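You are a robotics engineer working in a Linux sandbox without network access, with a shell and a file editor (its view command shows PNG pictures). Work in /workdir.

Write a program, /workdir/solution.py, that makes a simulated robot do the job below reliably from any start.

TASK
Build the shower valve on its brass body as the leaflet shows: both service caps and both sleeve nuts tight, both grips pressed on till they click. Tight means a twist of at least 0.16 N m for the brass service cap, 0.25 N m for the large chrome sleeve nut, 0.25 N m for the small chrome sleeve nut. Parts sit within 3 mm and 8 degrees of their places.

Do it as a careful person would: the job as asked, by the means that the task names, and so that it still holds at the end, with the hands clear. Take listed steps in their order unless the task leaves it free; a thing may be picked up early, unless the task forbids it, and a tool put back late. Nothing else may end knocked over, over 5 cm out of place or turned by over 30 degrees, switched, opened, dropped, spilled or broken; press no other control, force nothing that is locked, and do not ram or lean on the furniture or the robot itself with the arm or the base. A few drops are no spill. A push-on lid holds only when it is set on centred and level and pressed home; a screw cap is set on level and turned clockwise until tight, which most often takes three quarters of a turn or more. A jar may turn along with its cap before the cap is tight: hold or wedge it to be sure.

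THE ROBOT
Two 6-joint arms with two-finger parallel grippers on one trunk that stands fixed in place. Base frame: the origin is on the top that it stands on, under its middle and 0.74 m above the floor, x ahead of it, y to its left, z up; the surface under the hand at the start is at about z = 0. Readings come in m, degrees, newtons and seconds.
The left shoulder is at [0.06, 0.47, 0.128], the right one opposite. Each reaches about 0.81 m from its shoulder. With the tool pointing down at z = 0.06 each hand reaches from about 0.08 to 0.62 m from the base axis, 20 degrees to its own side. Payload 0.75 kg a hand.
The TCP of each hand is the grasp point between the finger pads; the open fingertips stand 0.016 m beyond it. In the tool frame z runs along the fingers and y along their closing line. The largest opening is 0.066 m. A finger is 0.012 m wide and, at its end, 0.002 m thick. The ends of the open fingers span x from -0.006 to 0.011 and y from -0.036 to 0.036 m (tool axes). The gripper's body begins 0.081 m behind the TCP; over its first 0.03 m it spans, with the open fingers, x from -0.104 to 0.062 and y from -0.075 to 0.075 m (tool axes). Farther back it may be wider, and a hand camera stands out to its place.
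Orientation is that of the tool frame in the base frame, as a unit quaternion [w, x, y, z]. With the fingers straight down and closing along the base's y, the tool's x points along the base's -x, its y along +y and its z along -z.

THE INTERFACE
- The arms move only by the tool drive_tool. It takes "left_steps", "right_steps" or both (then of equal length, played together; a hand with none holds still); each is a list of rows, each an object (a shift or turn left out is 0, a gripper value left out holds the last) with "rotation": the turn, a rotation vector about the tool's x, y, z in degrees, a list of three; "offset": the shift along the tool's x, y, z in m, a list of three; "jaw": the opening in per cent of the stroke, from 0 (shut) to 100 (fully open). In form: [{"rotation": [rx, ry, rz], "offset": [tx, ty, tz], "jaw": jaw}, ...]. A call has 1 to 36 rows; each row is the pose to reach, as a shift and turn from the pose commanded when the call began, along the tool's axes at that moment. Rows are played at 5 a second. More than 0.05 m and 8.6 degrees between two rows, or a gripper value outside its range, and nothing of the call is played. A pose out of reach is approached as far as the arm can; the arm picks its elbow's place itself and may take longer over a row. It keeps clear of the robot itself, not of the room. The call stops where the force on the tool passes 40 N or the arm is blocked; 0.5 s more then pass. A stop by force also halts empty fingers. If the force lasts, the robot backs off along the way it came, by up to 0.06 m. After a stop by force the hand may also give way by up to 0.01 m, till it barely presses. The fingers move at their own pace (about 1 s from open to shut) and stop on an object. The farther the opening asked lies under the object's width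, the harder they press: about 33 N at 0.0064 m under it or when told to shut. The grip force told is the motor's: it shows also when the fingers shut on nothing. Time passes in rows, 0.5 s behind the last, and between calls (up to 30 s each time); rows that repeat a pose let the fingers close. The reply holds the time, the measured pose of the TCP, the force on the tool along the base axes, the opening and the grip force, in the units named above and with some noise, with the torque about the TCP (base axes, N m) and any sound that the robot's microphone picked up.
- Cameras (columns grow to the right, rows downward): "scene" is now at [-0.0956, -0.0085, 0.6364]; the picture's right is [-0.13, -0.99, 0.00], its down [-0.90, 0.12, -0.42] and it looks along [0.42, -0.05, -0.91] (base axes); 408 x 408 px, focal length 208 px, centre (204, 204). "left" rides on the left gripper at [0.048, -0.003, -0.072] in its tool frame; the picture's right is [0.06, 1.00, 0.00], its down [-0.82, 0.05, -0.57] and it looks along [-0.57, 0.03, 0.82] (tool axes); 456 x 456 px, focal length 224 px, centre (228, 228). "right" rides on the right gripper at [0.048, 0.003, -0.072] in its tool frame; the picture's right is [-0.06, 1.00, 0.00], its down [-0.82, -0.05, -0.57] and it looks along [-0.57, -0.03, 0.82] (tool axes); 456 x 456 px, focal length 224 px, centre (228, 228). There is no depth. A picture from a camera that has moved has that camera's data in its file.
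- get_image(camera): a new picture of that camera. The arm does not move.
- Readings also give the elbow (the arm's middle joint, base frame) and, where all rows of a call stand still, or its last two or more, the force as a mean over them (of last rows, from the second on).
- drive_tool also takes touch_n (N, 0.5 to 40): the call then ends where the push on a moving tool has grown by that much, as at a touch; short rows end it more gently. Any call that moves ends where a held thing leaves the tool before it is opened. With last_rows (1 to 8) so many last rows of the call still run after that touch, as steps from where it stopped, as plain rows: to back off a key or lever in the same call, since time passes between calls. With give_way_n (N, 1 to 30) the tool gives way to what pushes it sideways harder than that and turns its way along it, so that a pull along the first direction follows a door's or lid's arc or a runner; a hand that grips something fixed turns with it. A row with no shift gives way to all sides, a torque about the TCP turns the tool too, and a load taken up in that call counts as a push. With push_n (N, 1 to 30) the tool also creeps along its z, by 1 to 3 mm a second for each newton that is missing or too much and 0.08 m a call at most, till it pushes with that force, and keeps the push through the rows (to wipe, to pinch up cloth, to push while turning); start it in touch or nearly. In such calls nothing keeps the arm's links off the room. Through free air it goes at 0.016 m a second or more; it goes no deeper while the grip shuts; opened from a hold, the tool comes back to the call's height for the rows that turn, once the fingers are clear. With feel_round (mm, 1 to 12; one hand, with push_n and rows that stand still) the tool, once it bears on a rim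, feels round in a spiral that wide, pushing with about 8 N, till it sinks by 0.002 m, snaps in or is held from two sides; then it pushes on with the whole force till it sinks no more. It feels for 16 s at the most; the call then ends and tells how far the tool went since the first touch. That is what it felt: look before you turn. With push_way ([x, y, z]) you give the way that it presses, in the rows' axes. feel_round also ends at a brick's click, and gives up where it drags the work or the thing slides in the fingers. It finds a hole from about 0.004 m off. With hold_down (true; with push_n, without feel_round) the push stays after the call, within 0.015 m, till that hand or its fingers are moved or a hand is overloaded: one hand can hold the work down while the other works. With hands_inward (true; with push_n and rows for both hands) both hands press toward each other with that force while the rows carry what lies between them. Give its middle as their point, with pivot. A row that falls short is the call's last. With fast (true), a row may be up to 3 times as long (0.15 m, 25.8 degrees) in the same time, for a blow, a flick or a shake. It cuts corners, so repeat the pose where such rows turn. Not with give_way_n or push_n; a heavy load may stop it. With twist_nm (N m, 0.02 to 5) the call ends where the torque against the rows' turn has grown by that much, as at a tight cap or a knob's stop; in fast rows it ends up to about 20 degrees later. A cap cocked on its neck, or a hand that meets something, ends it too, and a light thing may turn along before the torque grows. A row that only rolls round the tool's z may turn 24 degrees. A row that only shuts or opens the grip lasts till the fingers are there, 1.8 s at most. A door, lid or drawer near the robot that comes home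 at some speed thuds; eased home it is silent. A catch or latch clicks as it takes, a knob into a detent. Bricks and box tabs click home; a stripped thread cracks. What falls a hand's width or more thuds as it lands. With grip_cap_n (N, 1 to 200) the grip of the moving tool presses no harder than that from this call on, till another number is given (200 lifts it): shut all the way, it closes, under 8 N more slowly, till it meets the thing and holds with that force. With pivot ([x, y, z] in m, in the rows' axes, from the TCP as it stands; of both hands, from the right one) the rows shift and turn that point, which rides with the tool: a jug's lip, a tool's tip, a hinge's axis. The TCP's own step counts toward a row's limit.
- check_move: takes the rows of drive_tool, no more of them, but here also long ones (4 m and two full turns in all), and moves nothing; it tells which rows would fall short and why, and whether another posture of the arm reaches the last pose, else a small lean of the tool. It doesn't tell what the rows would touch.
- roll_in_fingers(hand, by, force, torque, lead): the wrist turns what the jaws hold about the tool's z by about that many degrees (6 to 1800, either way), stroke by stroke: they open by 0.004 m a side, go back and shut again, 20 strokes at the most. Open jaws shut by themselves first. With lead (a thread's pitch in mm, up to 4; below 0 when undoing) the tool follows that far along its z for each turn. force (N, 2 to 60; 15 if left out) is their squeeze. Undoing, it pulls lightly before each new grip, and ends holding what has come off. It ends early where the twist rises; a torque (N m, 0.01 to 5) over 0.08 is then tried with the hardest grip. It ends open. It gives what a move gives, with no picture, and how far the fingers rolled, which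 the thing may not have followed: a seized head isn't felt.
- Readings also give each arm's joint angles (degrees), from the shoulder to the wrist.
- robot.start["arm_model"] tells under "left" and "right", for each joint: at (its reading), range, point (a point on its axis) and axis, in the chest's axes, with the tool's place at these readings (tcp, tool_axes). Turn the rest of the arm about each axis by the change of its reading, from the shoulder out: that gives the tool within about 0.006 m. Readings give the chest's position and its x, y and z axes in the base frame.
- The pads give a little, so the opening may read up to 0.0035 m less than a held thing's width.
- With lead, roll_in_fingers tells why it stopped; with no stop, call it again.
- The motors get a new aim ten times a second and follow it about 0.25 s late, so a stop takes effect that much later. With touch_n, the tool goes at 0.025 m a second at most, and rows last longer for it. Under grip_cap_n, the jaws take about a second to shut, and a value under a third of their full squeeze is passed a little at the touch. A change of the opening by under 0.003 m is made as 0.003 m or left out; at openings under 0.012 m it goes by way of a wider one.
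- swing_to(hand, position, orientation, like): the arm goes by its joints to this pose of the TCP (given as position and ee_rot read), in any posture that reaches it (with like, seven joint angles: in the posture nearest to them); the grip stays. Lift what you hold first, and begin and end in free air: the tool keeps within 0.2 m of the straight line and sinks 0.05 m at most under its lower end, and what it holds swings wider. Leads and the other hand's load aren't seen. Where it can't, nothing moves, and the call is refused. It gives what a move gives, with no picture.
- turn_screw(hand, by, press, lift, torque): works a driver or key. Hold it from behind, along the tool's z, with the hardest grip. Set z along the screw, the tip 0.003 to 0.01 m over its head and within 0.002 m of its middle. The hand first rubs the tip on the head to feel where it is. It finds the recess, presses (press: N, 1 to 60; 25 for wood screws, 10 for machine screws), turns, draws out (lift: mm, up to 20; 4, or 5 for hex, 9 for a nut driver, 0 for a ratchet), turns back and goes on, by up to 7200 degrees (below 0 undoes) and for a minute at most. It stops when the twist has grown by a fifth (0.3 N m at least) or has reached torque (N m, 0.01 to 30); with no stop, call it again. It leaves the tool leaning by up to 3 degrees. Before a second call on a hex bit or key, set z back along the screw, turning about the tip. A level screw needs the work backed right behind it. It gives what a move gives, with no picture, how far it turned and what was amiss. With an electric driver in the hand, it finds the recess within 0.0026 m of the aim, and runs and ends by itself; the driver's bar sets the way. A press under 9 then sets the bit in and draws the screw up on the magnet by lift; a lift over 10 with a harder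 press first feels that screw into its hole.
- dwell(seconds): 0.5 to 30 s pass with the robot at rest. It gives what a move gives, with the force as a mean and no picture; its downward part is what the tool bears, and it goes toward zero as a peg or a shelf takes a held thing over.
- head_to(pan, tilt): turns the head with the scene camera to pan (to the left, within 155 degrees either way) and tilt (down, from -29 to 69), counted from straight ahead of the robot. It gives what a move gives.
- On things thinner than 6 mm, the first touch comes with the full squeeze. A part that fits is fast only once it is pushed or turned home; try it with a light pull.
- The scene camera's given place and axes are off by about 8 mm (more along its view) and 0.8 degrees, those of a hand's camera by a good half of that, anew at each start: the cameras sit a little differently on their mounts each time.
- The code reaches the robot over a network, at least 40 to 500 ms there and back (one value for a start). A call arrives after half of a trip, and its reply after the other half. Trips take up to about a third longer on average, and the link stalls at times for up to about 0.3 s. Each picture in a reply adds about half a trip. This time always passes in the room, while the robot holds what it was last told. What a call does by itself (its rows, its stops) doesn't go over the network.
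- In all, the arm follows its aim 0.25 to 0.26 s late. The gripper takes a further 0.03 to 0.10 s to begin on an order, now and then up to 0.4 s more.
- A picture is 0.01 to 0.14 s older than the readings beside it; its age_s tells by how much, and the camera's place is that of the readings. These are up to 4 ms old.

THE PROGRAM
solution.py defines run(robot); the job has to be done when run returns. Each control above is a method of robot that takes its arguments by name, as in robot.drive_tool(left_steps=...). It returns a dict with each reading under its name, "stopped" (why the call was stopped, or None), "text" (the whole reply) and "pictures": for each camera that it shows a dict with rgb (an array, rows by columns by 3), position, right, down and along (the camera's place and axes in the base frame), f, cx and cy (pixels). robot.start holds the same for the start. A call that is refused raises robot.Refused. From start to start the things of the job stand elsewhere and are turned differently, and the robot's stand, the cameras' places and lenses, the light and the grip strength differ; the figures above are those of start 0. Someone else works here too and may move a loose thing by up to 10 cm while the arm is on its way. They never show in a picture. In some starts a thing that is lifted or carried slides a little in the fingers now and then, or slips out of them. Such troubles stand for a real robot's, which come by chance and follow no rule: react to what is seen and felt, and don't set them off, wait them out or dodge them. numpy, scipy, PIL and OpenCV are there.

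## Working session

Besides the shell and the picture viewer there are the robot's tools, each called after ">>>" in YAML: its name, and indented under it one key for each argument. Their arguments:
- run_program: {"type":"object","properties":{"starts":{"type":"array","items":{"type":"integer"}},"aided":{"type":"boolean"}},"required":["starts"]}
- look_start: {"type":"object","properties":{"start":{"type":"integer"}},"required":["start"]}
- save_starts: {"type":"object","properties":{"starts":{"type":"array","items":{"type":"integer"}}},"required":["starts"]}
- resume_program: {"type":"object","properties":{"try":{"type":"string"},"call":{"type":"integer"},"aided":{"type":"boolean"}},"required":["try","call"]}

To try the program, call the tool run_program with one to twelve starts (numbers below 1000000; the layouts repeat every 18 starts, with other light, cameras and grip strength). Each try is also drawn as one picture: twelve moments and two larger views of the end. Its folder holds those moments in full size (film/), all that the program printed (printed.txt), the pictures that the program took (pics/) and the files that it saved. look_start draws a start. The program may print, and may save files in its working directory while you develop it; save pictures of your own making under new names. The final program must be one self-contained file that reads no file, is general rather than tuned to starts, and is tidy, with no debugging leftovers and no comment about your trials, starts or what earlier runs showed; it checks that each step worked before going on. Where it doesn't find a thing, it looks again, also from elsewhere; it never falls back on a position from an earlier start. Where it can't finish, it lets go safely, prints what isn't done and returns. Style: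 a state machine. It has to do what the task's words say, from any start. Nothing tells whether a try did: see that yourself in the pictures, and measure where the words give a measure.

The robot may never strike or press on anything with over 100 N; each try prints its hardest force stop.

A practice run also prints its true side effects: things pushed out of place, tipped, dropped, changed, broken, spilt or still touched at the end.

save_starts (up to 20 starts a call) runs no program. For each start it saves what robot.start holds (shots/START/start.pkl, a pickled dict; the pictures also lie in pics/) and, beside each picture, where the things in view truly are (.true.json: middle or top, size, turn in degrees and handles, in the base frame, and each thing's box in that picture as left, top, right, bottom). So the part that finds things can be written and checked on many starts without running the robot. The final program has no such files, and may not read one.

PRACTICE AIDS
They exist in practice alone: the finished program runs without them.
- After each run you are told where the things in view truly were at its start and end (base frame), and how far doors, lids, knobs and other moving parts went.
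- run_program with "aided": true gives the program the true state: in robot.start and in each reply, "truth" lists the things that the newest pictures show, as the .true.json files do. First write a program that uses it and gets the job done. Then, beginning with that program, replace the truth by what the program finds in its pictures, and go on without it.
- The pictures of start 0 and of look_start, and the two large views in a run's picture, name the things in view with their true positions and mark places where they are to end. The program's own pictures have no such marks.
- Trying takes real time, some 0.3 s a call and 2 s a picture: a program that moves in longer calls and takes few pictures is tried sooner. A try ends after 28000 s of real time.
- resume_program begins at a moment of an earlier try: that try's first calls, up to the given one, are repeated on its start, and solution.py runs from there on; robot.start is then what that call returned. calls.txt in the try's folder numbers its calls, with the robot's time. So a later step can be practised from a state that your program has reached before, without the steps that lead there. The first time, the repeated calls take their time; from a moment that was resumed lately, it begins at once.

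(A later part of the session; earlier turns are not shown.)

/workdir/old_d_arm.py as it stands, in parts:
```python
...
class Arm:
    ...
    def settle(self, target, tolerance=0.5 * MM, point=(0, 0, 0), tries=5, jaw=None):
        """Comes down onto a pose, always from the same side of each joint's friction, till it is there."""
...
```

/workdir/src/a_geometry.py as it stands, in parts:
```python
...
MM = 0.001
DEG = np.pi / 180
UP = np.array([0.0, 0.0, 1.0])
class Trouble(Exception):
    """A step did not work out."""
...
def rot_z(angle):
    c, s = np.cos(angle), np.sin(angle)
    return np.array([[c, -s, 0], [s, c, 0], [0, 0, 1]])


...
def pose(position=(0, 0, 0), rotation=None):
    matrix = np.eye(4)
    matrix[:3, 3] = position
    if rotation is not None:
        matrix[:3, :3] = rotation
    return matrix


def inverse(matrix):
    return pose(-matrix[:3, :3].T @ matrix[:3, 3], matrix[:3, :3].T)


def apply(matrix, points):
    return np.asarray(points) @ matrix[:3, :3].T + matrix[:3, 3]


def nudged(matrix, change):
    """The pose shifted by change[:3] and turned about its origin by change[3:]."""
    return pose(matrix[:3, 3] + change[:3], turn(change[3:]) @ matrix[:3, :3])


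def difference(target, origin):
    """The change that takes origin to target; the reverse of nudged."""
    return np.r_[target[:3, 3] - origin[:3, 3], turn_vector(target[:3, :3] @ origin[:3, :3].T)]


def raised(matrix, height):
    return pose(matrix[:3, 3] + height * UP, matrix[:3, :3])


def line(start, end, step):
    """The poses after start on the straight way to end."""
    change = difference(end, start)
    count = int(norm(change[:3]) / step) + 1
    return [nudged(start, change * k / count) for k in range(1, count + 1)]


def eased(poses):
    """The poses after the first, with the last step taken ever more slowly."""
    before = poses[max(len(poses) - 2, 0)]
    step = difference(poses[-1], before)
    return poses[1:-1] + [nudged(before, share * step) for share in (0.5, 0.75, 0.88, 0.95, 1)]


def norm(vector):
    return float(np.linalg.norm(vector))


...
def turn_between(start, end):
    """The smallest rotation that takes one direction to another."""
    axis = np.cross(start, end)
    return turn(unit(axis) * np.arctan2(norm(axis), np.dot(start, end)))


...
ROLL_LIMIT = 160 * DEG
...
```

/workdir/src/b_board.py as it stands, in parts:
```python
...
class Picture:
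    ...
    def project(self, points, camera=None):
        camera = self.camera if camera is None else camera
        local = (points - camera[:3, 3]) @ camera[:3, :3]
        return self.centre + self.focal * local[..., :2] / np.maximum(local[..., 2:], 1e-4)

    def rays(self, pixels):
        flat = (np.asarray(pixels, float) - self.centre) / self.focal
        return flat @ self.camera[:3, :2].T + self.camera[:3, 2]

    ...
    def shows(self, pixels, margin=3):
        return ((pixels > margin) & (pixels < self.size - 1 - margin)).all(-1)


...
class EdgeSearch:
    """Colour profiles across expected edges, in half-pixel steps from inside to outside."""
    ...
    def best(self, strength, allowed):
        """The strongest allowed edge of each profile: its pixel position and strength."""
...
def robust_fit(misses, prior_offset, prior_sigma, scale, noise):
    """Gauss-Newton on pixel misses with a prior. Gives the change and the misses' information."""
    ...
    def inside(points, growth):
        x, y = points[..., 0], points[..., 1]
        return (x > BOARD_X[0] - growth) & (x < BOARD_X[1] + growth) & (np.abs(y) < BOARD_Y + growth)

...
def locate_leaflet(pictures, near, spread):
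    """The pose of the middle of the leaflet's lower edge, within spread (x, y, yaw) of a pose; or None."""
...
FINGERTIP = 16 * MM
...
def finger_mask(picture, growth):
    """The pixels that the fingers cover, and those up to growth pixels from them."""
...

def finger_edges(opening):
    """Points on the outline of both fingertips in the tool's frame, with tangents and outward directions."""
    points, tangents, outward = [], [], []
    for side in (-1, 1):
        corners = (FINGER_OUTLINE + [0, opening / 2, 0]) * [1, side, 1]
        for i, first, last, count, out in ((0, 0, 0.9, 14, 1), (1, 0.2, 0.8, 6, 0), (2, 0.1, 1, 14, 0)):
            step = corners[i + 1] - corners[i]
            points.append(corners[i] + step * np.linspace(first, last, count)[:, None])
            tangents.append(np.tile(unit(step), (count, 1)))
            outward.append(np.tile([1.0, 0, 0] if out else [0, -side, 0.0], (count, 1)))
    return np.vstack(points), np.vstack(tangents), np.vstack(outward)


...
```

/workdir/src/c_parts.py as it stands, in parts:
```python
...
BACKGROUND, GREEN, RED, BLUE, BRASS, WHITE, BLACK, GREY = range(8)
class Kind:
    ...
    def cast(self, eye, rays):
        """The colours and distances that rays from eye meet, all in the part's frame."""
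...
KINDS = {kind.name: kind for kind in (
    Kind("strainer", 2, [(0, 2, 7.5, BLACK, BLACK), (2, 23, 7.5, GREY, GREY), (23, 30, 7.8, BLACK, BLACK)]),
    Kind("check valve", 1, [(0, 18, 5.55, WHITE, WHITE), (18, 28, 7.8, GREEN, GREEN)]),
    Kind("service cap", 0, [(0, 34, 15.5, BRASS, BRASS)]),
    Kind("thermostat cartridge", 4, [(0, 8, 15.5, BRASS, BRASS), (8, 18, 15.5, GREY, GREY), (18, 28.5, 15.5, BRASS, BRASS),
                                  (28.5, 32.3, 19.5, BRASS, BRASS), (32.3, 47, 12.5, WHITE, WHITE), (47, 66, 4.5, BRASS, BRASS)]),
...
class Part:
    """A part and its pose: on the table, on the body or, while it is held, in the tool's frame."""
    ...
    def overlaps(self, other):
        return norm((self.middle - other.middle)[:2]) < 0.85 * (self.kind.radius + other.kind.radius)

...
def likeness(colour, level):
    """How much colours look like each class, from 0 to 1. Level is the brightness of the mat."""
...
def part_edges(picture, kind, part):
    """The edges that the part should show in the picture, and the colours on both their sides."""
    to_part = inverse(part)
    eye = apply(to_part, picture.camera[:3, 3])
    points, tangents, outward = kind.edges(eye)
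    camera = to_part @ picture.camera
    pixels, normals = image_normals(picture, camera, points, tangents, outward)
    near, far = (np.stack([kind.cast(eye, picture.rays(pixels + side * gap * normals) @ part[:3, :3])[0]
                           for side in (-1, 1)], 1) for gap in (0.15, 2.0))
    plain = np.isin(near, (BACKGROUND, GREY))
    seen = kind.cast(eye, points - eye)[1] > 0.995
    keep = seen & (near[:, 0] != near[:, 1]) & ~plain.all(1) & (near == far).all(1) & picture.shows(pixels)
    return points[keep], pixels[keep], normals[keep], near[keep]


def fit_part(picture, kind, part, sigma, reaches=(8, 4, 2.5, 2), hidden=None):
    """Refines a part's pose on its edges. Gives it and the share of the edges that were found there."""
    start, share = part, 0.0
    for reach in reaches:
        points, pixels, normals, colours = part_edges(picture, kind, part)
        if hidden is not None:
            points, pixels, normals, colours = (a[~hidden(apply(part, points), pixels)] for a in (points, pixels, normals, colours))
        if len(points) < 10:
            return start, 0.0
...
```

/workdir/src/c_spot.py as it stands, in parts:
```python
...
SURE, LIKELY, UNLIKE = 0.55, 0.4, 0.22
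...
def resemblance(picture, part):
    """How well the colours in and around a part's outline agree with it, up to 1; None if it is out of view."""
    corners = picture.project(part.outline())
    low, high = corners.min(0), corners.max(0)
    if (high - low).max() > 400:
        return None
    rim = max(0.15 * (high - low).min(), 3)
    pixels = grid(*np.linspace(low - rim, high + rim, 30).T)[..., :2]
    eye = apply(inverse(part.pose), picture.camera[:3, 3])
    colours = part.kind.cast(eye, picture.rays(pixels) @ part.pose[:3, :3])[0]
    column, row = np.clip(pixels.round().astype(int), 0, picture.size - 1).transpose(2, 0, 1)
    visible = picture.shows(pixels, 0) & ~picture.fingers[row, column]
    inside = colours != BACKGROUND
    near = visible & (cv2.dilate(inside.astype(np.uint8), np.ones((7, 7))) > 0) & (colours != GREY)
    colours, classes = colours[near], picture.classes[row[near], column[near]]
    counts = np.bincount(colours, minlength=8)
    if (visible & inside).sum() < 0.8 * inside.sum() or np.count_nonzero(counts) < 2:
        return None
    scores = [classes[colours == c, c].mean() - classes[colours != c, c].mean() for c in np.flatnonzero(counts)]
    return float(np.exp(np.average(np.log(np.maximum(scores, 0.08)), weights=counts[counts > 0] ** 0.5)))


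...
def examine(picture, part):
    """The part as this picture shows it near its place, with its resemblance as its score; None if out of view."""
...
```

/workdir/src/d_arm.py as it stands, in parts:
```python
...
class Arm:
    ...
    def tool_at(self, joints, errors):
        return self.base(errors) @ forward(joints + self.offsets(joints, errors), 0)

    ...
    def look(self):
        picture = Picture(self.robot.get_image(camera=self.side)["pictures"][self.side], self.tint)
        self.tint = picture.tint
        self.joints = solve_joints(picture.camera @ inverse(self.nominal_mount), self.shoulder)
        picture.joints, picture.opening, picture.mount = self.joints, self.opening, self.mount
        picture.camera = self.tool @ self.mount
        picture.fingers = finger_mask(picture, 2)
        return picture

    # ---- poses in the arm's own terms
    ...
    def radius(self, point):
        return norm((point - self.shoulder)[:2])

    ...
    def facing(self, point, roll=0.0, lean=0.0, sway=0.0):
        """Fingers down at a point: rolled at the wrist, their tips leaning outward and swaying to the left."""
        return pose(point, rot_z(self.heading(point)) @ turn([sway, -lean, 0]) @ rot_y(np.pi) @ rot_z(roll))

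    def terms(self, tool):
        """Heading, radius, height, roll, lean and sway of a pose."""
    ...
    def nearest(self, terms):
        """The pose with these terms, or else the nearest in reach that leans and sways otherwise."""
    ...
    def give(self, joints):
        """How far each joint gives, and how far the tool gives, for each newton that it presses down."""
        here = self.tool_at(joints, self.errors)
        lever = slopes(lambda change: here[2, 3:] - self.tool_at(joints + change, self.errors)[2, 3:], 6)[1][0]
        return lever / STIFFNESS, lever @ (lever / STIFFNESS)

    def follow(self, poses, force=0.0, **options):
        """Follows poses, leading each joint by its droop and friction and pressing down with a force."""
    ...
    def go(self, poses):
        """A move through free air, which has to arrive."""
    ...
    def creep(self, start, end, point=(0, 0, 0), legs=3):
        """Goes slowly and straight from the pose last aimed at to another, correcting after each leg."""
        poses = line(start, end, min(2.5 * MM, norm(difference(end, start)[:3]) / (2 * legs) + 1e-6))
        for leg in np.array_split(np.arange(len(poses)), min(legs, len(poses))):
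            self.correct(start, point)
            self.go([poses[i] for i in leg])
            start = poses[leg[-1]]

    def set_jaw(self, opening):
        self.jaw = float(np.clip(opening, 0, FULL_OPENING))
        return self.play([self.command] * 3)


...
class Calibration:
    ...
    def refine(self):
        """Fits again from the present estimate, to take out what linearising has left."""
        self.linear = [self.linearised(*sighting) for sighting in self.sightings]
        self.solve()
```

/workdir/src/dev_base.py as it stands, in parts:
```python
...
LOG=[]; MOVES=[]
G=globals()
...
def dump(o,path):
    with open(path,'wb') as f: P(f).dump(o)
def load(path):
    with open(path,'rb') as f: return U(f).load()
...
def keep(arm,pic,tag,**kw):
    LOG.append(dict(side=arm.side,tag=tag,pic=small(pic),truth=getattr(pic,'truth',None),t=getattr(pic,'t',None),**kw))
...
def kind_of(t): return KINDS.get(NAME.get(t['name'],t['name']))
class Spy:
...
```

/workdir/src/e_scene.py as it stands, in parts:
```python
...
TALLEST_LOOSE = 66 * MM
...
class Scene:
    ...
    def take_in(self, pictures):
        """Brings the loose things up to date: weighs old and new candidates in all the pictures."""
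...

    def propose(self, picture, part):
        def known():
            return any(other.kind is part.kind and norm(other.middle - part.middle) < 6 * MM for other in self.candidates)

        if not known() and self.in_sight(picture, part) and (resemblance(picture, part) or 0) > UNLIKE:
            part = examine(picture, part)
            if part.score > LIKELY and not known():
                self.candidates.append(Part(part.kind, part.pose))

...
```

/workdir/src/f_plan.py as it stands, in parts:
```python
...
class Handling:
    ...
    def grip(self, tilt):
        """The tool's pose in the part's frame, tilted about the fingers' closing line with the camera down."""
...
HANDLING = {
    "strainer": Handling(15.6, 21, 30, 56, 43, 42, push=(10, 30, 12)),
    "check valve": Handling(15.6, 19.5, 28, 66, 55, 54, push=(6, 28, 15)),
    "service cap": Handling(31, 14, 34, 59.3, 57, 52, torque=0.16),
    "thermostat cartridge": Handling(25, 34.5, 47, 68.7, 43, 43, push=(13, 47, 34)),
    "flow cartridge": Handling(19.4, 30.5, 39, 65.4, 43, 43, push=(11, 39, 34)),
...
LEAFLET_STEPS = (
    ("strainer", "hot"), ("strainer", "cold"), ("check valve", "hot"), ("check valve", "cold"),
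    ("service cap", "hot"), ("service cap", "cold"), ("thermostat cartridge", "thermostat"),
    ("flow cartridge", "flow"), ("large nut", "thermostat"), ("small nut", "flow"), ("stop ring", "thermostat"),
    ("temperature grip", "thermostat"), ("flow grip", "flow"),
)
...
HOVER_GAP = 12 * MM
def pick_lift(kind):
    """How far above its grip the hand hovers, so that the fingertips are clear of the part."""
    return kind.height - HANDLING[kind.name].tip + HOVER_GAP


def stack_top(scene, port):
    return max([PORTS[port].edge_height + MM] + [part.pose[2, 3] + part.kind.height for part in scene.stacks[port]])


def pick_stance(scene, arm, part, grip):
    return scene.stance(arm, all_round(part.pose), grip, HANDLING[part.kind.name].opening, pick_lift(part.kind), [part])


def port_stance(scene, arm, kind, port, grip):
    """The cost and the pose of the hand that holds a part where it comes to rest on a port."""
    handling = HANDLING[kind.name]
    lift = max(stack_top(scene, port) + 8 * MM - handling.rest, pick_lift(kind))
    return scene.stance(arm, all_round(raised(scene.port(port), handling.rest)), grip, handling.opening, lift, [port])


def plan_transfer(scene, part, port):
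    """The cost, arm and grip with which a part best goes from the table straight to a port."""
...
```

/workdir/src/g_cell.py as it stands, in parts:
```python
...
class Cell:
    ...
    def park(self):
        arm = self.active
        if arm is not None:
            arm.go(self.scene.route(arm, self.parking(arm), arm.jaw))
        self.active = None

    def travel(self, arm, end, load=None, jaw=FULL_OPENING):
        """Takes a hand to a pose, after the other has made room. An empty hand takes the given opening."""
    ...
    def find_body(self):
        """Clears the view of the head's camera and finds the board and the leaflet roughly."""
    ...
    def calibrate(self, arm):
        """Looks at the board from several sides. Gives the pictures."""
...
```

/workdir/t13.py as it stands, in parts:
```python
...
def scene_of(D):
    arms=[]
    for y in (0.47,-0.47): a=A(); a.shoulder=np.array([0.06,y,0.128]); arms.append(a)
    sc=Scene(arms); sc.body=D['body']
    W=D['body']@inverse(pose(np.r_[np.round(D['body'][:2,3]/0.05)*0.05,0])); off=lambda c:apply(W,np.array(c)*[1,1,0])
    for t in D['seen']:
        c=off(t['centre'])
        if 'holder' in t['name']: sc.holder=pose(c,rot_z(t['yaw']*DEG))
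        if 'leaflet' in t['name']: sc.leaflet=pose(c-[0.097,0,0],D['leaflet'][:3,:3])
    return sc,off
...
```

```bash
cd /workdir; sed -i "s#pose(np.r_\[np.round(D\['body'\]\[:2,3\]/0.05)\*0.05,0\])#pose(np.r_[np.round((D['body'][:2,3]-[0.005,0])/0.05)*0.05+[0.005,0],0])#" t13.py
python3 - <<'E'
s=open('src/c_parts.py').read()
a=s.index('def fit_part')
s=s[:a]+'''def fit_part(picture, kind, part, sigma, reaches, pivot=0.0):
    """Refines a part's pose on its edges, turning it about a height on its axis.

    Gives the pose and the share of the edges that were found there.
    """
    to_foot = pose(-pivot * UP)
    start = frame = part @ inverse(to_foot)
    share = 0.0
    for reach in reaches:
        points, pixels, normals, colours = part_edges(picture, kind, frame @ to_foot)
        if len(points) < 10:
            return part, 0.0
        search = EdgeSearch(picture.rgb, pixels, normals, reach)
        sides = likeness(np.stack([search.inside, search.outside]), picture.level)
        match = np.ones(search.drop.shape[:2])
        for side in (0, 1):
            colour = colours[:, side, None, None]
            change = np.take_along_axis(sides[side] - sides[1 - side], colour, 2)[..., 0]
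            match = np.minimum(match, np.where(np.isin(colour[..., 0], (BACKGROUND, GREY)), 1, change))
        found, strength = search.best(np.linalg.norm(search.drop, axis=2), match > 0.25)
        good = strength > 6
        if good.sum() < 8:
            return part, 0.0

        def misses(change):
            return ((picture.project(apply(nudged(frame, change) @ to_foot, points)) - found) * normals).sum(1)[good]

        change, _ = robust_fit(misses, difference(frame, start), sigma, max(0.4, reach / 6), 1.0)
        share = float((np.abs(misses(change)) < 1.0).sum() / len(points))
        picture.debug = (found[good], misses(change), points[good], normals[good])
        frame = nudged(frame, change)
    return frame @ to_foot, share
'''
s=s.replace('''    keep = seen & (near[:, 0] != near[:, 1]) & ~plain.all(1) & (near == far).all(1) & picture.shows(pixels)
''','''    keep = seen & (near[:, 0] != near[:, 1]) & ~plain.all(1) & (near == far).all(1)
    keep &= picture.shows(pixels) & ~behind_fingers(picture, apply(part, points), pixels)
''')
open('src/c_parts.py','w').write(s)
s=open('src/b_board.py').read()
s=s.replace('''def finger_edges(opening)''','''def behind_fingers(picture, points, pixels):
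    """Which points the fingers hide; they hide nothing that lies between them."""
    column, row = np.moveaxis(np.clip(pixels.round().astype(int), 0, picture.size - 1), -1, 0)
    aside = np.abs(apply(picture.mount @ inverse(picture.camera), points)[..., 1]) - picture.opening / 2
    return picture.fingers[row, column] & (aside > -1.5 * MM)


def finger_edges(opening)''')
open('src/b_board.py','w').write(s)
s=open('src/c_spot.py').read()
s=s.replace('''    colours = part.kind.cast(eye, picture.rays(pixels) @ part.pose[:3, :3])[0]
    column, row = np.clip(pixels.round().astype(int), 0, picture.size - 1).transpose(2, 0, 1)
    visible = picture.shows(pixels, 0) & ~picture.fingers[row, column]
''','''    rays = picture.rays(pixels)
    colours, depth = part.kind.cast(eye, rays @ part.pose[:3, :3])
    points = picture.camera[:3, 3] + rays * np.minimum(depth, 1)[..., None]
    column, row = np.clip(pixels.round().astype(int), 0, picture.size - 1).transpose(2, 0, 1)
    visible = picture.shows(pixels, 0) & ~behind_fingers(picture, points, pixels)
''')
s=s.replace("(visible & inside).sum() < 0.8 * inside.sum()","(visible & inside).sum() < 0.7 * inside.sum()")
open('src/c_spot.py','w').write(s)
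E
python3 t15.py
cat > src/h_skills.py <<'E'


# --------------------------------------------------------------------------
# Work in touch: setting a part on, pressing it home and screwing it tight.
# --------------------------------------------------------------------------

LIGHT_FORCE = 5.0
SINK_STEP = 2 * MM
SEARCH_PITCH, SEARCH_WIDTH = 1.1 * MM, 4.5 * MM
THREAD_PITCH = 1.5 * MM
SCREW_FORCE = 4.0
TWIST_STIFFNESS = 0.17 / DEG
TWIST_MARGIN = 0.04


def carrying(tool, held, place):
    """The pose nearest to tool in which the hand holds a part at a place."""
    rotation = turn_between((tool @ held.pose)[:3, 2], place[:3, 2]) @ tool[:3, :3]
    return pose(place[:3, 3] - rotation @ held.pose[:3, 3], rotation)


class Descent:
    """A hand that goes down a vertical line with a limited force. Heights are those of a point that rides with it."""

    def __init__(self, arm, tool, point):
        self.arm, self.tool, self.point = arm, tool, np.asarray(point)
        self.aside = np.zeros(3)
        self.force = 0.0

    @property
    def place(self):
        return apply(self.arm.tool, self.point)

    @property
    def height(self):
        return self.place[2]

    def at(self, height):
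        tool = raised(self.tool, height - apply(self.tool, self.point)[2])
        return pose(tool[:3, 3] + self.aside, tool[:3, :3])

    def move(self, poses):
        stopped = self.arm.follow(poses + poses[-1:], self.force)
        if stopped:
            self.force = 0.0
        return stopped

    def sink(self, floor, limit, enough=lambda: False):
        """Goes down to a height or until the limit of the force does no more. Tells whether it got there."""
        stalls = 0
        while self.height > floor + 0.3 * MM and stalls < 2 and not enough():
            before = self.height
            step = min(SINK_STEP * (1 + limit / 20), before - floor)
            pressed = self.force
            if self.move([self.at(before - step / 2), self.at(before - step)]):
                return False
            sunk = before - self.height
            stalls = stalls + 1 if pressed >= limit and sunk < 0.15 * step else 0
            self.force = float(np.clip(pressed + (step - sunk) / self.arm.give(self.arm.joints)[1], 0, limit))
        return stalls < 2

    def feel_round(self):
        """Slides in a spiral on the rim that the part stands on. Tells whether it sank in."""
        rim, centre = self.height, self.aside.copy()
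        turns = np.arange(1, 12 * SEARCH_WIDTH / SEARCH_PITCH) / 12
        for quarter in np.array_split(turns, len(turns) // 3):
            poses = []
            for share in quarter:
                self.aside = centre + rot_z(2 * np.pi * share) @ [SEARCH_PITCH * (share + 0.5), 0, 0]
                poses.append(self.at(rim - SINK_STEP))
            stopped = self.move(poses)
            if stopped or self.height < rim - 1.2 * MM:
                self.aside = (self.place - apply(self.tool, self.point)) * [1, 1, 0]
                return not stopped
        return False

    def enter(self, entered):
        """Goes down past every rim, feeling round where it catches. Tells whether it is past them."""
        for _ in range(4):
            if self.sink(entered, LIGHT_FORCE):
                return True
            if not self.feel_round():
                return False
        return False

    def ease(self):
        self.force = 0.0
        self.move([self.at(self.height)])


def screw(arm, place, handling):
    """Turns a cap or nut clockwise, stroke by stroke, until it resists. Gives the angle turned and the twist."""
    def rolled(roll, turned):
        return raised(arm.facing(place, roll), -THREAD_PITCH * turned / (2 * np.pi))

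    def sweep(start, end, step):
        return np.linspace(start, end, int(abs(end - start) / step) + 2)[1:]

    turned = 0.0
    for _ in range(7):
        arm.set_jaw(0)
        if abs(arm.opening - handling.width) > 3.5 * MM:
            raise Trouble("the fingers did not close on the thread's part")
        start = arm.terms(arm.tool)[3]
        rolls = sweep(start, ROLL_LIMIT, 6 * DEG)
        stopped = arm.follow([rolled(roll, turned + roll - start) for roll in rolls], SCREW_FORCE, twist_nm=0.12)
        turned += arm.terms(arm.tool)[3] - start
        twist = 0.0
        for _ in range(6 if stopped else 0):
            roll = arm.terms(arm.tool)[3]
            arm.follow([rolled(roll + 2 * handling.torque / TWIST_STIFFNESS, turned)] * 3, SCREW_FORCE)
            twist = max(twist, -arm.reply[arm.side + "_torque"][2])
            turned += arm.terms(arm.tool)[3] - roll
            if twist > 1.7 * handling.torque:
                break
        roll = arm.terms(arm.tool)[3]
        arm.follow([rolled(roll, turned)] * 2)
        arm.set_jaw(handling.opening)
        if twist > handling.torque + TWIST_MARGIN:
            break
        arm.go([rolled(back, turned) for back in sweep(roll, -ROLL_LIMIT, 8 * DEG)])
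    return turned, twist
E
cat > src/i_job.py <<'E'


# --------------------------------------------------------------------------
# The job as a state machine. Each state does its work and names the next.
# --------------------------------------------------------------------------

MAX_SETBACKS = 10
LOOK_HEIGHT = TALLEST_LOOSE + 12 * MM
HELD_SIGMA = [2 * MM, 0.3 * MM, 2 * MM, 0.3 * DEG, 4 * DEG, 0.3 * DEG]


class Job(Cell):
    def __init__(self, robot):
        super().__init__(robot)
        self.steps = [(KINDS[name], port) for name, port in LEAFLET_STEPS]
        self.setbacks = 0
        self.arm = self.part = self.grip = self.held = None

    @property
    def kind(self):
        return self.steps[0][0]

    @property
    def port(self):
        return self.steps[0][1]

    @property
    def handling(self):
        return HANDLING[self.kind.name]

    def run(self):
        state = self.survey
        while state is not None:
            try:
                state = state()
            except Trouble as trouble:
                print(f"{self.kind.name}, {state.__name__}: {trouble}")
                self.setbacks += 1
                state = self.recover if self.setbacks <= MAX_SETBACKS else None

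    # ---- finding

    def survey(self):
        self.find_body()
        shots = [(arm, picture) for arm in self.arms for picture in [*self.calibrate(arm), *self.sweep(arm)]]
        self.calibration.refine()
        scene, pictures = self.scene, [picture for _, picture in shots]
        scene.body = self.calibration.body
        for arm, picture in shots:
            arm.place_camera(picture)
        leaflet = locate_leaflet(pictures, scene.leaflet, (35 * MM, 35 * MM, 4 * DEG))
        scene.leaflet = scene.leaflet if leaflet is None else leaflet
        scene.take_in(pictures)
        return self.choose

    def choose(self):
        if not self.steps:
            self.park()
            return None
        parts = [part for part in self.scene.loose if part.kind is self.kind]
        if not parts:
            raise Trouble("it was not seen")
        plans = [(*plan_transfer(self.scene, part, self.port), part) for part in parts]
        _, self.arm, self.grip, self.part = min(plans, key=lambda plan: plan[0] - 100 * plan[3].belief)
        if self.arm is None:
            raise Trouble("no hand can take it to its port")
        return self.approach

    def approach(self):
        arm, part = self.arm, self.part
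        tool = pick_stance(self.scene, arm, part, self.grip)[1]
        self.travel(arm, arm.nearest(arm.terms(raised(tool, LOOK_HEIGHT - self.handling.tip))))
        picture = self.look(arm)
        seen = examine(picture, part)
        self.scene.take_in([picture])
        if seen is None or seen.score < LIKELY or part not in self.scene.loose:
            self.setbacks += 1
            return self.choose
        part.pose = seen.pose
        return self.grasp

    # ---- fetching

    def grasp(self):
        arm, part, handling = self.arm, self.part, self.handling
        tool = pick_stance(self.scene, arm, part, self.grip)[1]
        if tool is None:
            return self.choose
        hover = raised(tool, pick_lift(self.kind))
        arm.jaw = handling.opening
        arm.go(eased([arm.tool] + arm.path(arm.tool, hover)))
        arm.creep(hover, tool, legs=4)
        seen = examine(self.look(arm), part)
        if seen is None or seen.score < UNLIKE:
            raise Trouble("it is not between the fingers")
        tool = nudged(tool, difference(seen.pose, part.pose))
        arm.settle(tool, 1.2 * MM)
        arm.set_jaw(0)
        self.scene.remove(part)
        if abs(arm.opening - handling.width) > 3.5 * MM:
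            raise Trouble("the fingers did not close on it")
        self.held = Part(self.kind, inverse(arm.tool) @ seen.pose)
        self.held.pose[1, 3] = 0
        self.look(arm)
        arm.go(line(tool, raised(tool, pick_lift(self.kind)), 5 * MM))
        return self.carry

    def carry(self):
        arm, handling = self.arm, self.handling
        tool = port_stance(self.scene, arm, self.kind, self.port, inverse(self.held.pose))[1]
        if tool is None:
            raise Trouble("it cannot be set on as it is held")
        self.travel(arm, raised(tool, stack_top(self.scene, self.port) + 14 * MM - handling.rest), self.held)
        return self.set_on

    # ---- fitting

    def set_on(self):
        arm, handling = self.arm, self.handling
        picture = self.look(arm)
        port = arm.tool @ picture.mount @ inverse(picture.camera) @ self.scene.port(self.port)
        foot = self.held.pose[:3, 3]
        top = stack_top(self.scene, self.port)
        start, end = (carrying(arm.tool, self.held, raised(port, top + gap)) for gap in (14 * MM, 2.5 * MM))
        arm.creep(start, end, foot, legs=6)
        descent = Descent(arm, end, foot)
        arm.heard = ""
        entered = descent.enter(handling.entered)
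        if handling.torque:
            descent.sink(handling.rest - MM, 8)
        elif entered or descent.height < handling.entered + 1.5 * MM:
            descent.sink(handling.seat - 2 * MM, handling.push_force, lambda: handling.clicks and "snap" in arm.heard)
        if descent.height > handling.entered:
            raise Trouble("it caught on the rim")
        descent.ease()
        arm.set_jaw(handling.opening)
        self.held = None
        self.scene.unfitted[self.kind] -= 1
        self.scene.stacks[self.port].append(Part(self.kind, raised(self.scene.port(self.port), descent.height)))
        arm.go(line(arm.tool, raised(arm.tool, pick_lift(self.kind)), 5 * MM))
        return self.inspect

    def inspect(self):
        self.look(self.arm)
        if self.handling.torque:
            return self.tighten
        return self.next_step

    def tighten(self):
        handling, part = self.handling, self.scene.stacks[self.port][-1]
        place = part.pose[:3, 3] * [1, 1, 0] + (handling.rest + handling.tip + FINGERTIP) * UP
        arm = self.arm = min(self.arms, key=lambda arm: arm.radius(place))
        tool = arm.facing(place, -ROLL_LIMIT)
        hover = raised(tool, stack_top(self.scene, self.port) + HOVER_GAP + FINGERTIP - place[2])
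        self.travel(arm, arm.nearest(arm.terms(hover)), jaw=handling.opening)
        self.look(arm)
        arm.creep(hover, tool, legs=5)
        turned, twist = screw(arm, place, handling)
        arm.go(line(arm.tool, raised(arm.tool, pick_lift(self.kind)), 5 * MM))
        self.look(arm)
        part.pose[2, 3] = handling.seat
        print(f"{self.kind.name}: {turned / DEG:.0f} degrees, {twist:.2f} N m")
        return self.next_step

    def next_step(self):
        self.steps.pop(0)
        self.setbacks = 0
        return self.choose

    def recover(self):
        arm = self.arm
        if self.held is not None and abs(arm.opening - self.handling.width) < 3.5 * MM:
            arm.go(line(arm.tool, raised(arm.tool, 20 * MM), 5 * MM))
            return self.carry
        self.held = None
        arm.set_jaw(self.handling.opening)
        return self.choose


def run(robot):
    Job(robot).run()
E
python3 - <<'E'
s=open('src/d_arm.py').read()
s=s.replace('''        picture.joints, picture.opening, picture.mount = self.joints, self.opening, self.mount
        picture.camera = self.tool @ self.mount
        picture.fingers = finger_mask(picture, 2)
        return picture
''','''        picture.joints, picture.opening = self.joints, self.opening
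        self.place_camera(picture)
        return picture

    def place_camera(self, picture):
        picture.mount = self.mount
        picture.camera = self.tool_at(picture.joints, self.errors) @ picture.mount
        picture.fingers = finger_mask(picture, 2)
''')
s=s.replace('''    def set_jaw(self''','''    def settle(self, target, tolerance):
        """Corrects the hand's place until it is within a tolerance."""
        for _ in range(5):
            miss = difference(target, self.tool)
            if norm(miss[:3]) < tolerance:
                return
            self.trim[:3] += 0.6 * miss[:3]
            self.go([target] * 2)

    def set_jaw(self''')
open('src/d_arm.py','w').write(s)
s=open('src/e_scene.py').read()
s=s.replace('''    def propose(self''','''    def remove(self, part):
        self.candidates = [other for other in self.candidates if not other.overlaps(part)]
        self.loose = [other for other in self.loose if other is not part]

    def propose(self''')
open('src/e_scene.py','w').write(s)
E
cat > src/dev_job.py <<'E'
# dev hooks: log every state, picture and move; snapshot at each state for resume
EVENTS=[]
def note(*a):
    EVENTS.append(' '.join([f'{ROBOT.t:.0f}s #{ROBOT.n}']+[f'{x:.2f}' if isinstance(x,float) else str(x) for x in a]))
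_clook=Cell.look
def clook(self,arm,*a,**k):
    p=_clook(self,arm,*a,**k); j=self
    keep(arm,p,G.get('STATE'),model=arm.tool@arm.mount,kind=j.steps and j.kind.name,port=j.steps and j.port,held=j.held and j.held.pose.copy(),part=j.part and j.part.pose.copy(),body=j.scene.body,n=ROBOT.n,stack=[(q.kind.name,q.pose.copy()) for q in j.scene.stacks[j.port]] if j.steps else [])
    if G.get('STATE') not in('survey','approach') and p.truth and j.steps:
        c=[t for t in p.truth if kind_of(t) is j.kind]
        if c:
            t=min(c,key=lambda t:norm(np.array(t['centre'])-arm.tool[:3,3])); note('   truth',t['centre'],'tilt',t['tilt'],'foot',t['foot_top_z'][0],'yaw',t['yaw'])
    return p
Cell.look=clook
_move=Descent.move
def move(self,poses):
    f=self.force; r=_move(self,poses); d=(self.place-apply(self.tool,self.point))/MM; a=self.arm
    note(f'      F{f:.0f} z{self.height/MM:.1f} xy{d[0]:.1f},{d[1]:.1f} aim{self.aside[0]/MM:.1f},{self.aside[1]/MM:.1f} read{a.reply[a.side+"_force"]}',r or '',a.heard); return r
Descent.move=move
def wrap(name):
    f=getattr(Job,name)
    def g(self):
        G['STATE']=name
        if name!='survey': os.makedirs('snap',exist_ok=True); dump(self,f'snap/{ROBOT.n}.pkl')
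        note(name,self.steps and self.kind.name,self.arm and self.arm.side,*([f'tilt {np.arccos(min(1,-self.grip[2,2]))/DEG:.0f} r {self.arm.radius(self.part.middle):.2f}'] if name=='approach' else []))
        try: return f(self)
        except Trouble as e: note('!!',e); raise
    g.__name__=name; setattr(Job,name,g)
for name in STATES if 'STATES' in G else [n for n,f in Job.__dict__.items() if callable(f) and not n.startswith('_') and n!='run' and f.__code__.co_argcount==1 and not getattr(f,'helper',0) and n in 'survey choose approach grasp carry align set_on inspect tighten press next_step recover search put_down give_up final_check'.split()]: wrap(name)
def run(robot):
    G['ROBOT']=Spy(robot); t0=time.process_time(); job=None
    try:
        if G.get('RESUME'):
            path,state=RESUME; job=load(path); ROBOT.n=int(os.path.basename(path)[:-4]); job.robot=ROBOT
            job.survey=getattr(job,state)
        else: job=Job(ROBOT)
        job.run()
    finally:
        print('left',len(job.steps),'t',ROBOT.t,'calls',ROBOT.n,'pics',len(LOG),'cpu',round(time.process_time()-t0))
        open('events.txt','w').write('\n'.join(EVENTS)+'\n'); dump(dict(log=LOG,moves=MOVES,body=job.scene.body),'log.pkl')
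E
sh mk.sh src/dev_job.py
```

```text
leaflet [-22.47   8.19] -> [0.47 3.2 ] 0.5000000000000003
holder [ -1.78  -3.9  180.  ] t 0.4 8.6
4 13 28 tempera 0.80, large n 0.79, small n 0.76, service 0.72, service 0.69, thermos 0.68, flow ca 0.64, check v 0.63, check v 0.58, straine 0.55, straine 0.54, flow gr 0.49, stop ri 0.47 | []
  after 13 38 tempera 0.85, thermos 0.81, large n 0.80, check v 0.78, service 0.77, small n 0.76, service 0.73, straine 0.68, stop ri 0.66, check v 0.64, flow ca 0.62, flow gr 0.60, straine 0.57 | ['straine 0.51', 'flow gr 0.36', 'service 0.26']
leaflet [-12.47   2.87] -> [1.63 2.81] 0.5000000000000001
holder [  1.14   1.33 180.  ] t 0.4 6.4
6 13 25 tempera 0.79, large n 0.74, small n 0.72, service 0.72, check v 0.68, flow gr 0.67, thermos 0.66, flow ca 0.66, service 0.64, stop ri 0.62, straine 0.62, straine 0.61, check v 0.60 | []
  after 13 28 tempera 0.87, service 0.85, flow ca 0.81, service 0.80, check v 0.80, thermos 0.80, flow gr 0.76, small n 0.75, large n 0.74, check v 0.72, straine 0.72, stop ri 0.66, straine 0.58 | []
leaflet [0.78 2.57] -> [2.86 2.47] 0.5000000000000001
holder [ -0.33   1.13 180.  ] t 0.3 6.8
2 13 32 tempera 0.80, large n 0.79, flow gr 0.72, small n 0.71, flow ca 0.68, service 0.68, straine 0.68, check v 0.65, thermos 0.65, straine 0.64, stop ri 0.60, service 0.57, check v 0.57 | ['straine 0.32', 'straine 0.28']
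  after 13 33 tempera 0.83, flow gr 0.82, large n 0.81, flow ca 0.81, service 0.80, check v 0.77, small n 0.72, service 0.72, straine 0.70, thermos 0.69, straine 0.66, stop ri 0.65, check v 0.50 | ['straine 0.32', 'straine 0.27']
leaflet [ 10.37 -14.86] -> [ 3.45 -4.8 ] -2.4999999999999996
holder [  1.59   2.87 179.  ] t 0.4 8.6
13 13 33 large n 0.76, service 0.75, small n 0.75, thermos 0.75, tempera 0.73, check v 0.72, flow gr 0.66, flow ca 0.65, service 0.61, straine 0.61, stop ri 0.58, check v 0.56, straine 0.48 | ['straine 0.29']
  after 13 34 check v 0.82, service 0.81, thermos 0.80, tempera 0.79, flow ca 0.77, service 0.75, large n 0.74, small n 0.73, straine 0.69, check v 0.66, flow gr 0.66, stop ri 0.65, straine 0.48 | ['straine 0.39', 'straine 0.33', 'straine 0.29']
```

>>> run_program:
  starts: [2]
  aided: true

```text
start 2: the program ran to its end; ended at 919 s after 501 calls; force stops 0; side effects: none; picture: runs/023_start2/film.png
truly, at the start (base frame, m): mesh strainer middle [0.438, 0.126, 0.015], turned -104.0 degrees; mesh strainer middle [0.164, 0.151, 0.015], turned -87.0 degrees; green check valve middle [0.325, 0.417, 0.014], turned 136.0 degrees; thermostat cartridge middle [0.426, 0.055, 0.033], turned -178.0 degrees; flow cartridge middle [0.183, -0.332, 0.029], turned -46.0 degrees; red stop ring middle [0.315, 0.231, 0.005], turned 26.0 degrees; brass service cap middle [0.142, 0.272, 0.017], turned 62.0 degrees; brass service cap middle [0.474, 0.225, 0.017], turned -39.0 degrees; large chrome sleeve nut middle [0.301, -0.186, 0.011], turned -146.0 degrees; temperature grip middle [0.451, -0.306, 0.014], turned 159.0 degrees; small chrome sleeve nut middle [0.358, -0.309, 0.011], turned 145.0 degrees; flow grip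 middle [0.293, -0.387, 0.014], turned 9.0 degrees; check valve holder middle [0.22, 0.22, 0.007], turned -90.0 degrees; leaflet middle [0.605, -0.076, 0.133], turned -91.0 degrees
truly, at the end (base frame, m): thermostat cartridge middle [0.424, 0.053, 0.033], turned -170.0 degrees; flow cartridge middle [0.183, -0.332, 0.029], turned -46.0 degrees; red stop ring middle [0.315, 0.231, 0.005], turned 26.0 degrees; brass service cap middle [0.255, 0.07, 0.069], turned 75.0 degrees; brass service cap middle [0.255, -0.07, 0.069], turned -73.0 degrees; large chrome sleeve nut middle [0.301, -0.186, 0.011], turned -146.0 degrees; temperature grip middle [0.451, -0.306, 0.014], turned 159.0 degrees; small chrome sleeve nut middle [0.358, -0.309, 0.011], turned 145.0 degrees; flow grip middle [0.293, -0.387, 0.014], turned 9.0 degrees; leaflet middle [0.605, -0.076, 0.133], turned -91.0 degrees; check valve holder middle [0.22, 0.22, 0.007], turned -90.0 degrees
strainer, grasp: it is not between the fingers
STOP 574.2 stopped in row 22 (left hand): the torque grew by the amount asked; the commanded pose is now the measured one
STOP 591.6 stopped in row 3 (left hand): the torque grew by the amount asked; the commanded pose is now the measured one
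STOP 606.2 stopped in row 3 (left hand): the torque grew by the amount asked; the commanded pose is now the measured one
STOP 620.7 stopped in row 3 (left hand): the torque grew by the amount asked; the commanded pose is now the measured one
service cap: 1101 degrees, 0.12 N m
STOP 809.5 stopped in row 23 (right hand): the torque grew by the amount asked; the commanded pose is now the measured one
STOP 826.9 stopped in row 3 (right hand): the torque grew by the amount asked; the commanded pose is now the measured one
STOP 841.9 stopped in row 4 (right hand): the torque grew by the amount asked; the commanded pose is now the measured one
STOP 856.1 stopped in row 3 (right hand): the torque grew by the amount asked; the commanded pose is now the measured one
service cap: 1111 degrees, 0.00 N m
STOP 905.6 stopped in row 10 (left hand): the held thing left the tool; the commanded pose is now the measured one
thermostat cartridge, grasp: the left hand was stopped: stopped in row 10 (left hand): the held thing left the tool; the commanded pose is now the measured one
thermostat cartridge, choose: it was not seen
thermostat cartridge, choose: it was not seen
thermostat cartridge, choose: it was not seen
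thermostat cartridge, choose: it was not seen
thermostat cartridge, choose: it was not seen
thermostat cartridge, choose: it was not seen
thermostat cartridge, choose: it was not seen
thermostat cartridge, choose: it was not seen
thermostat cartridge, choose: it was not seen
thermostat cartridge, choose: it was not seen
left 7 t 919.1 calls 501 pics 55 cpu 21
```

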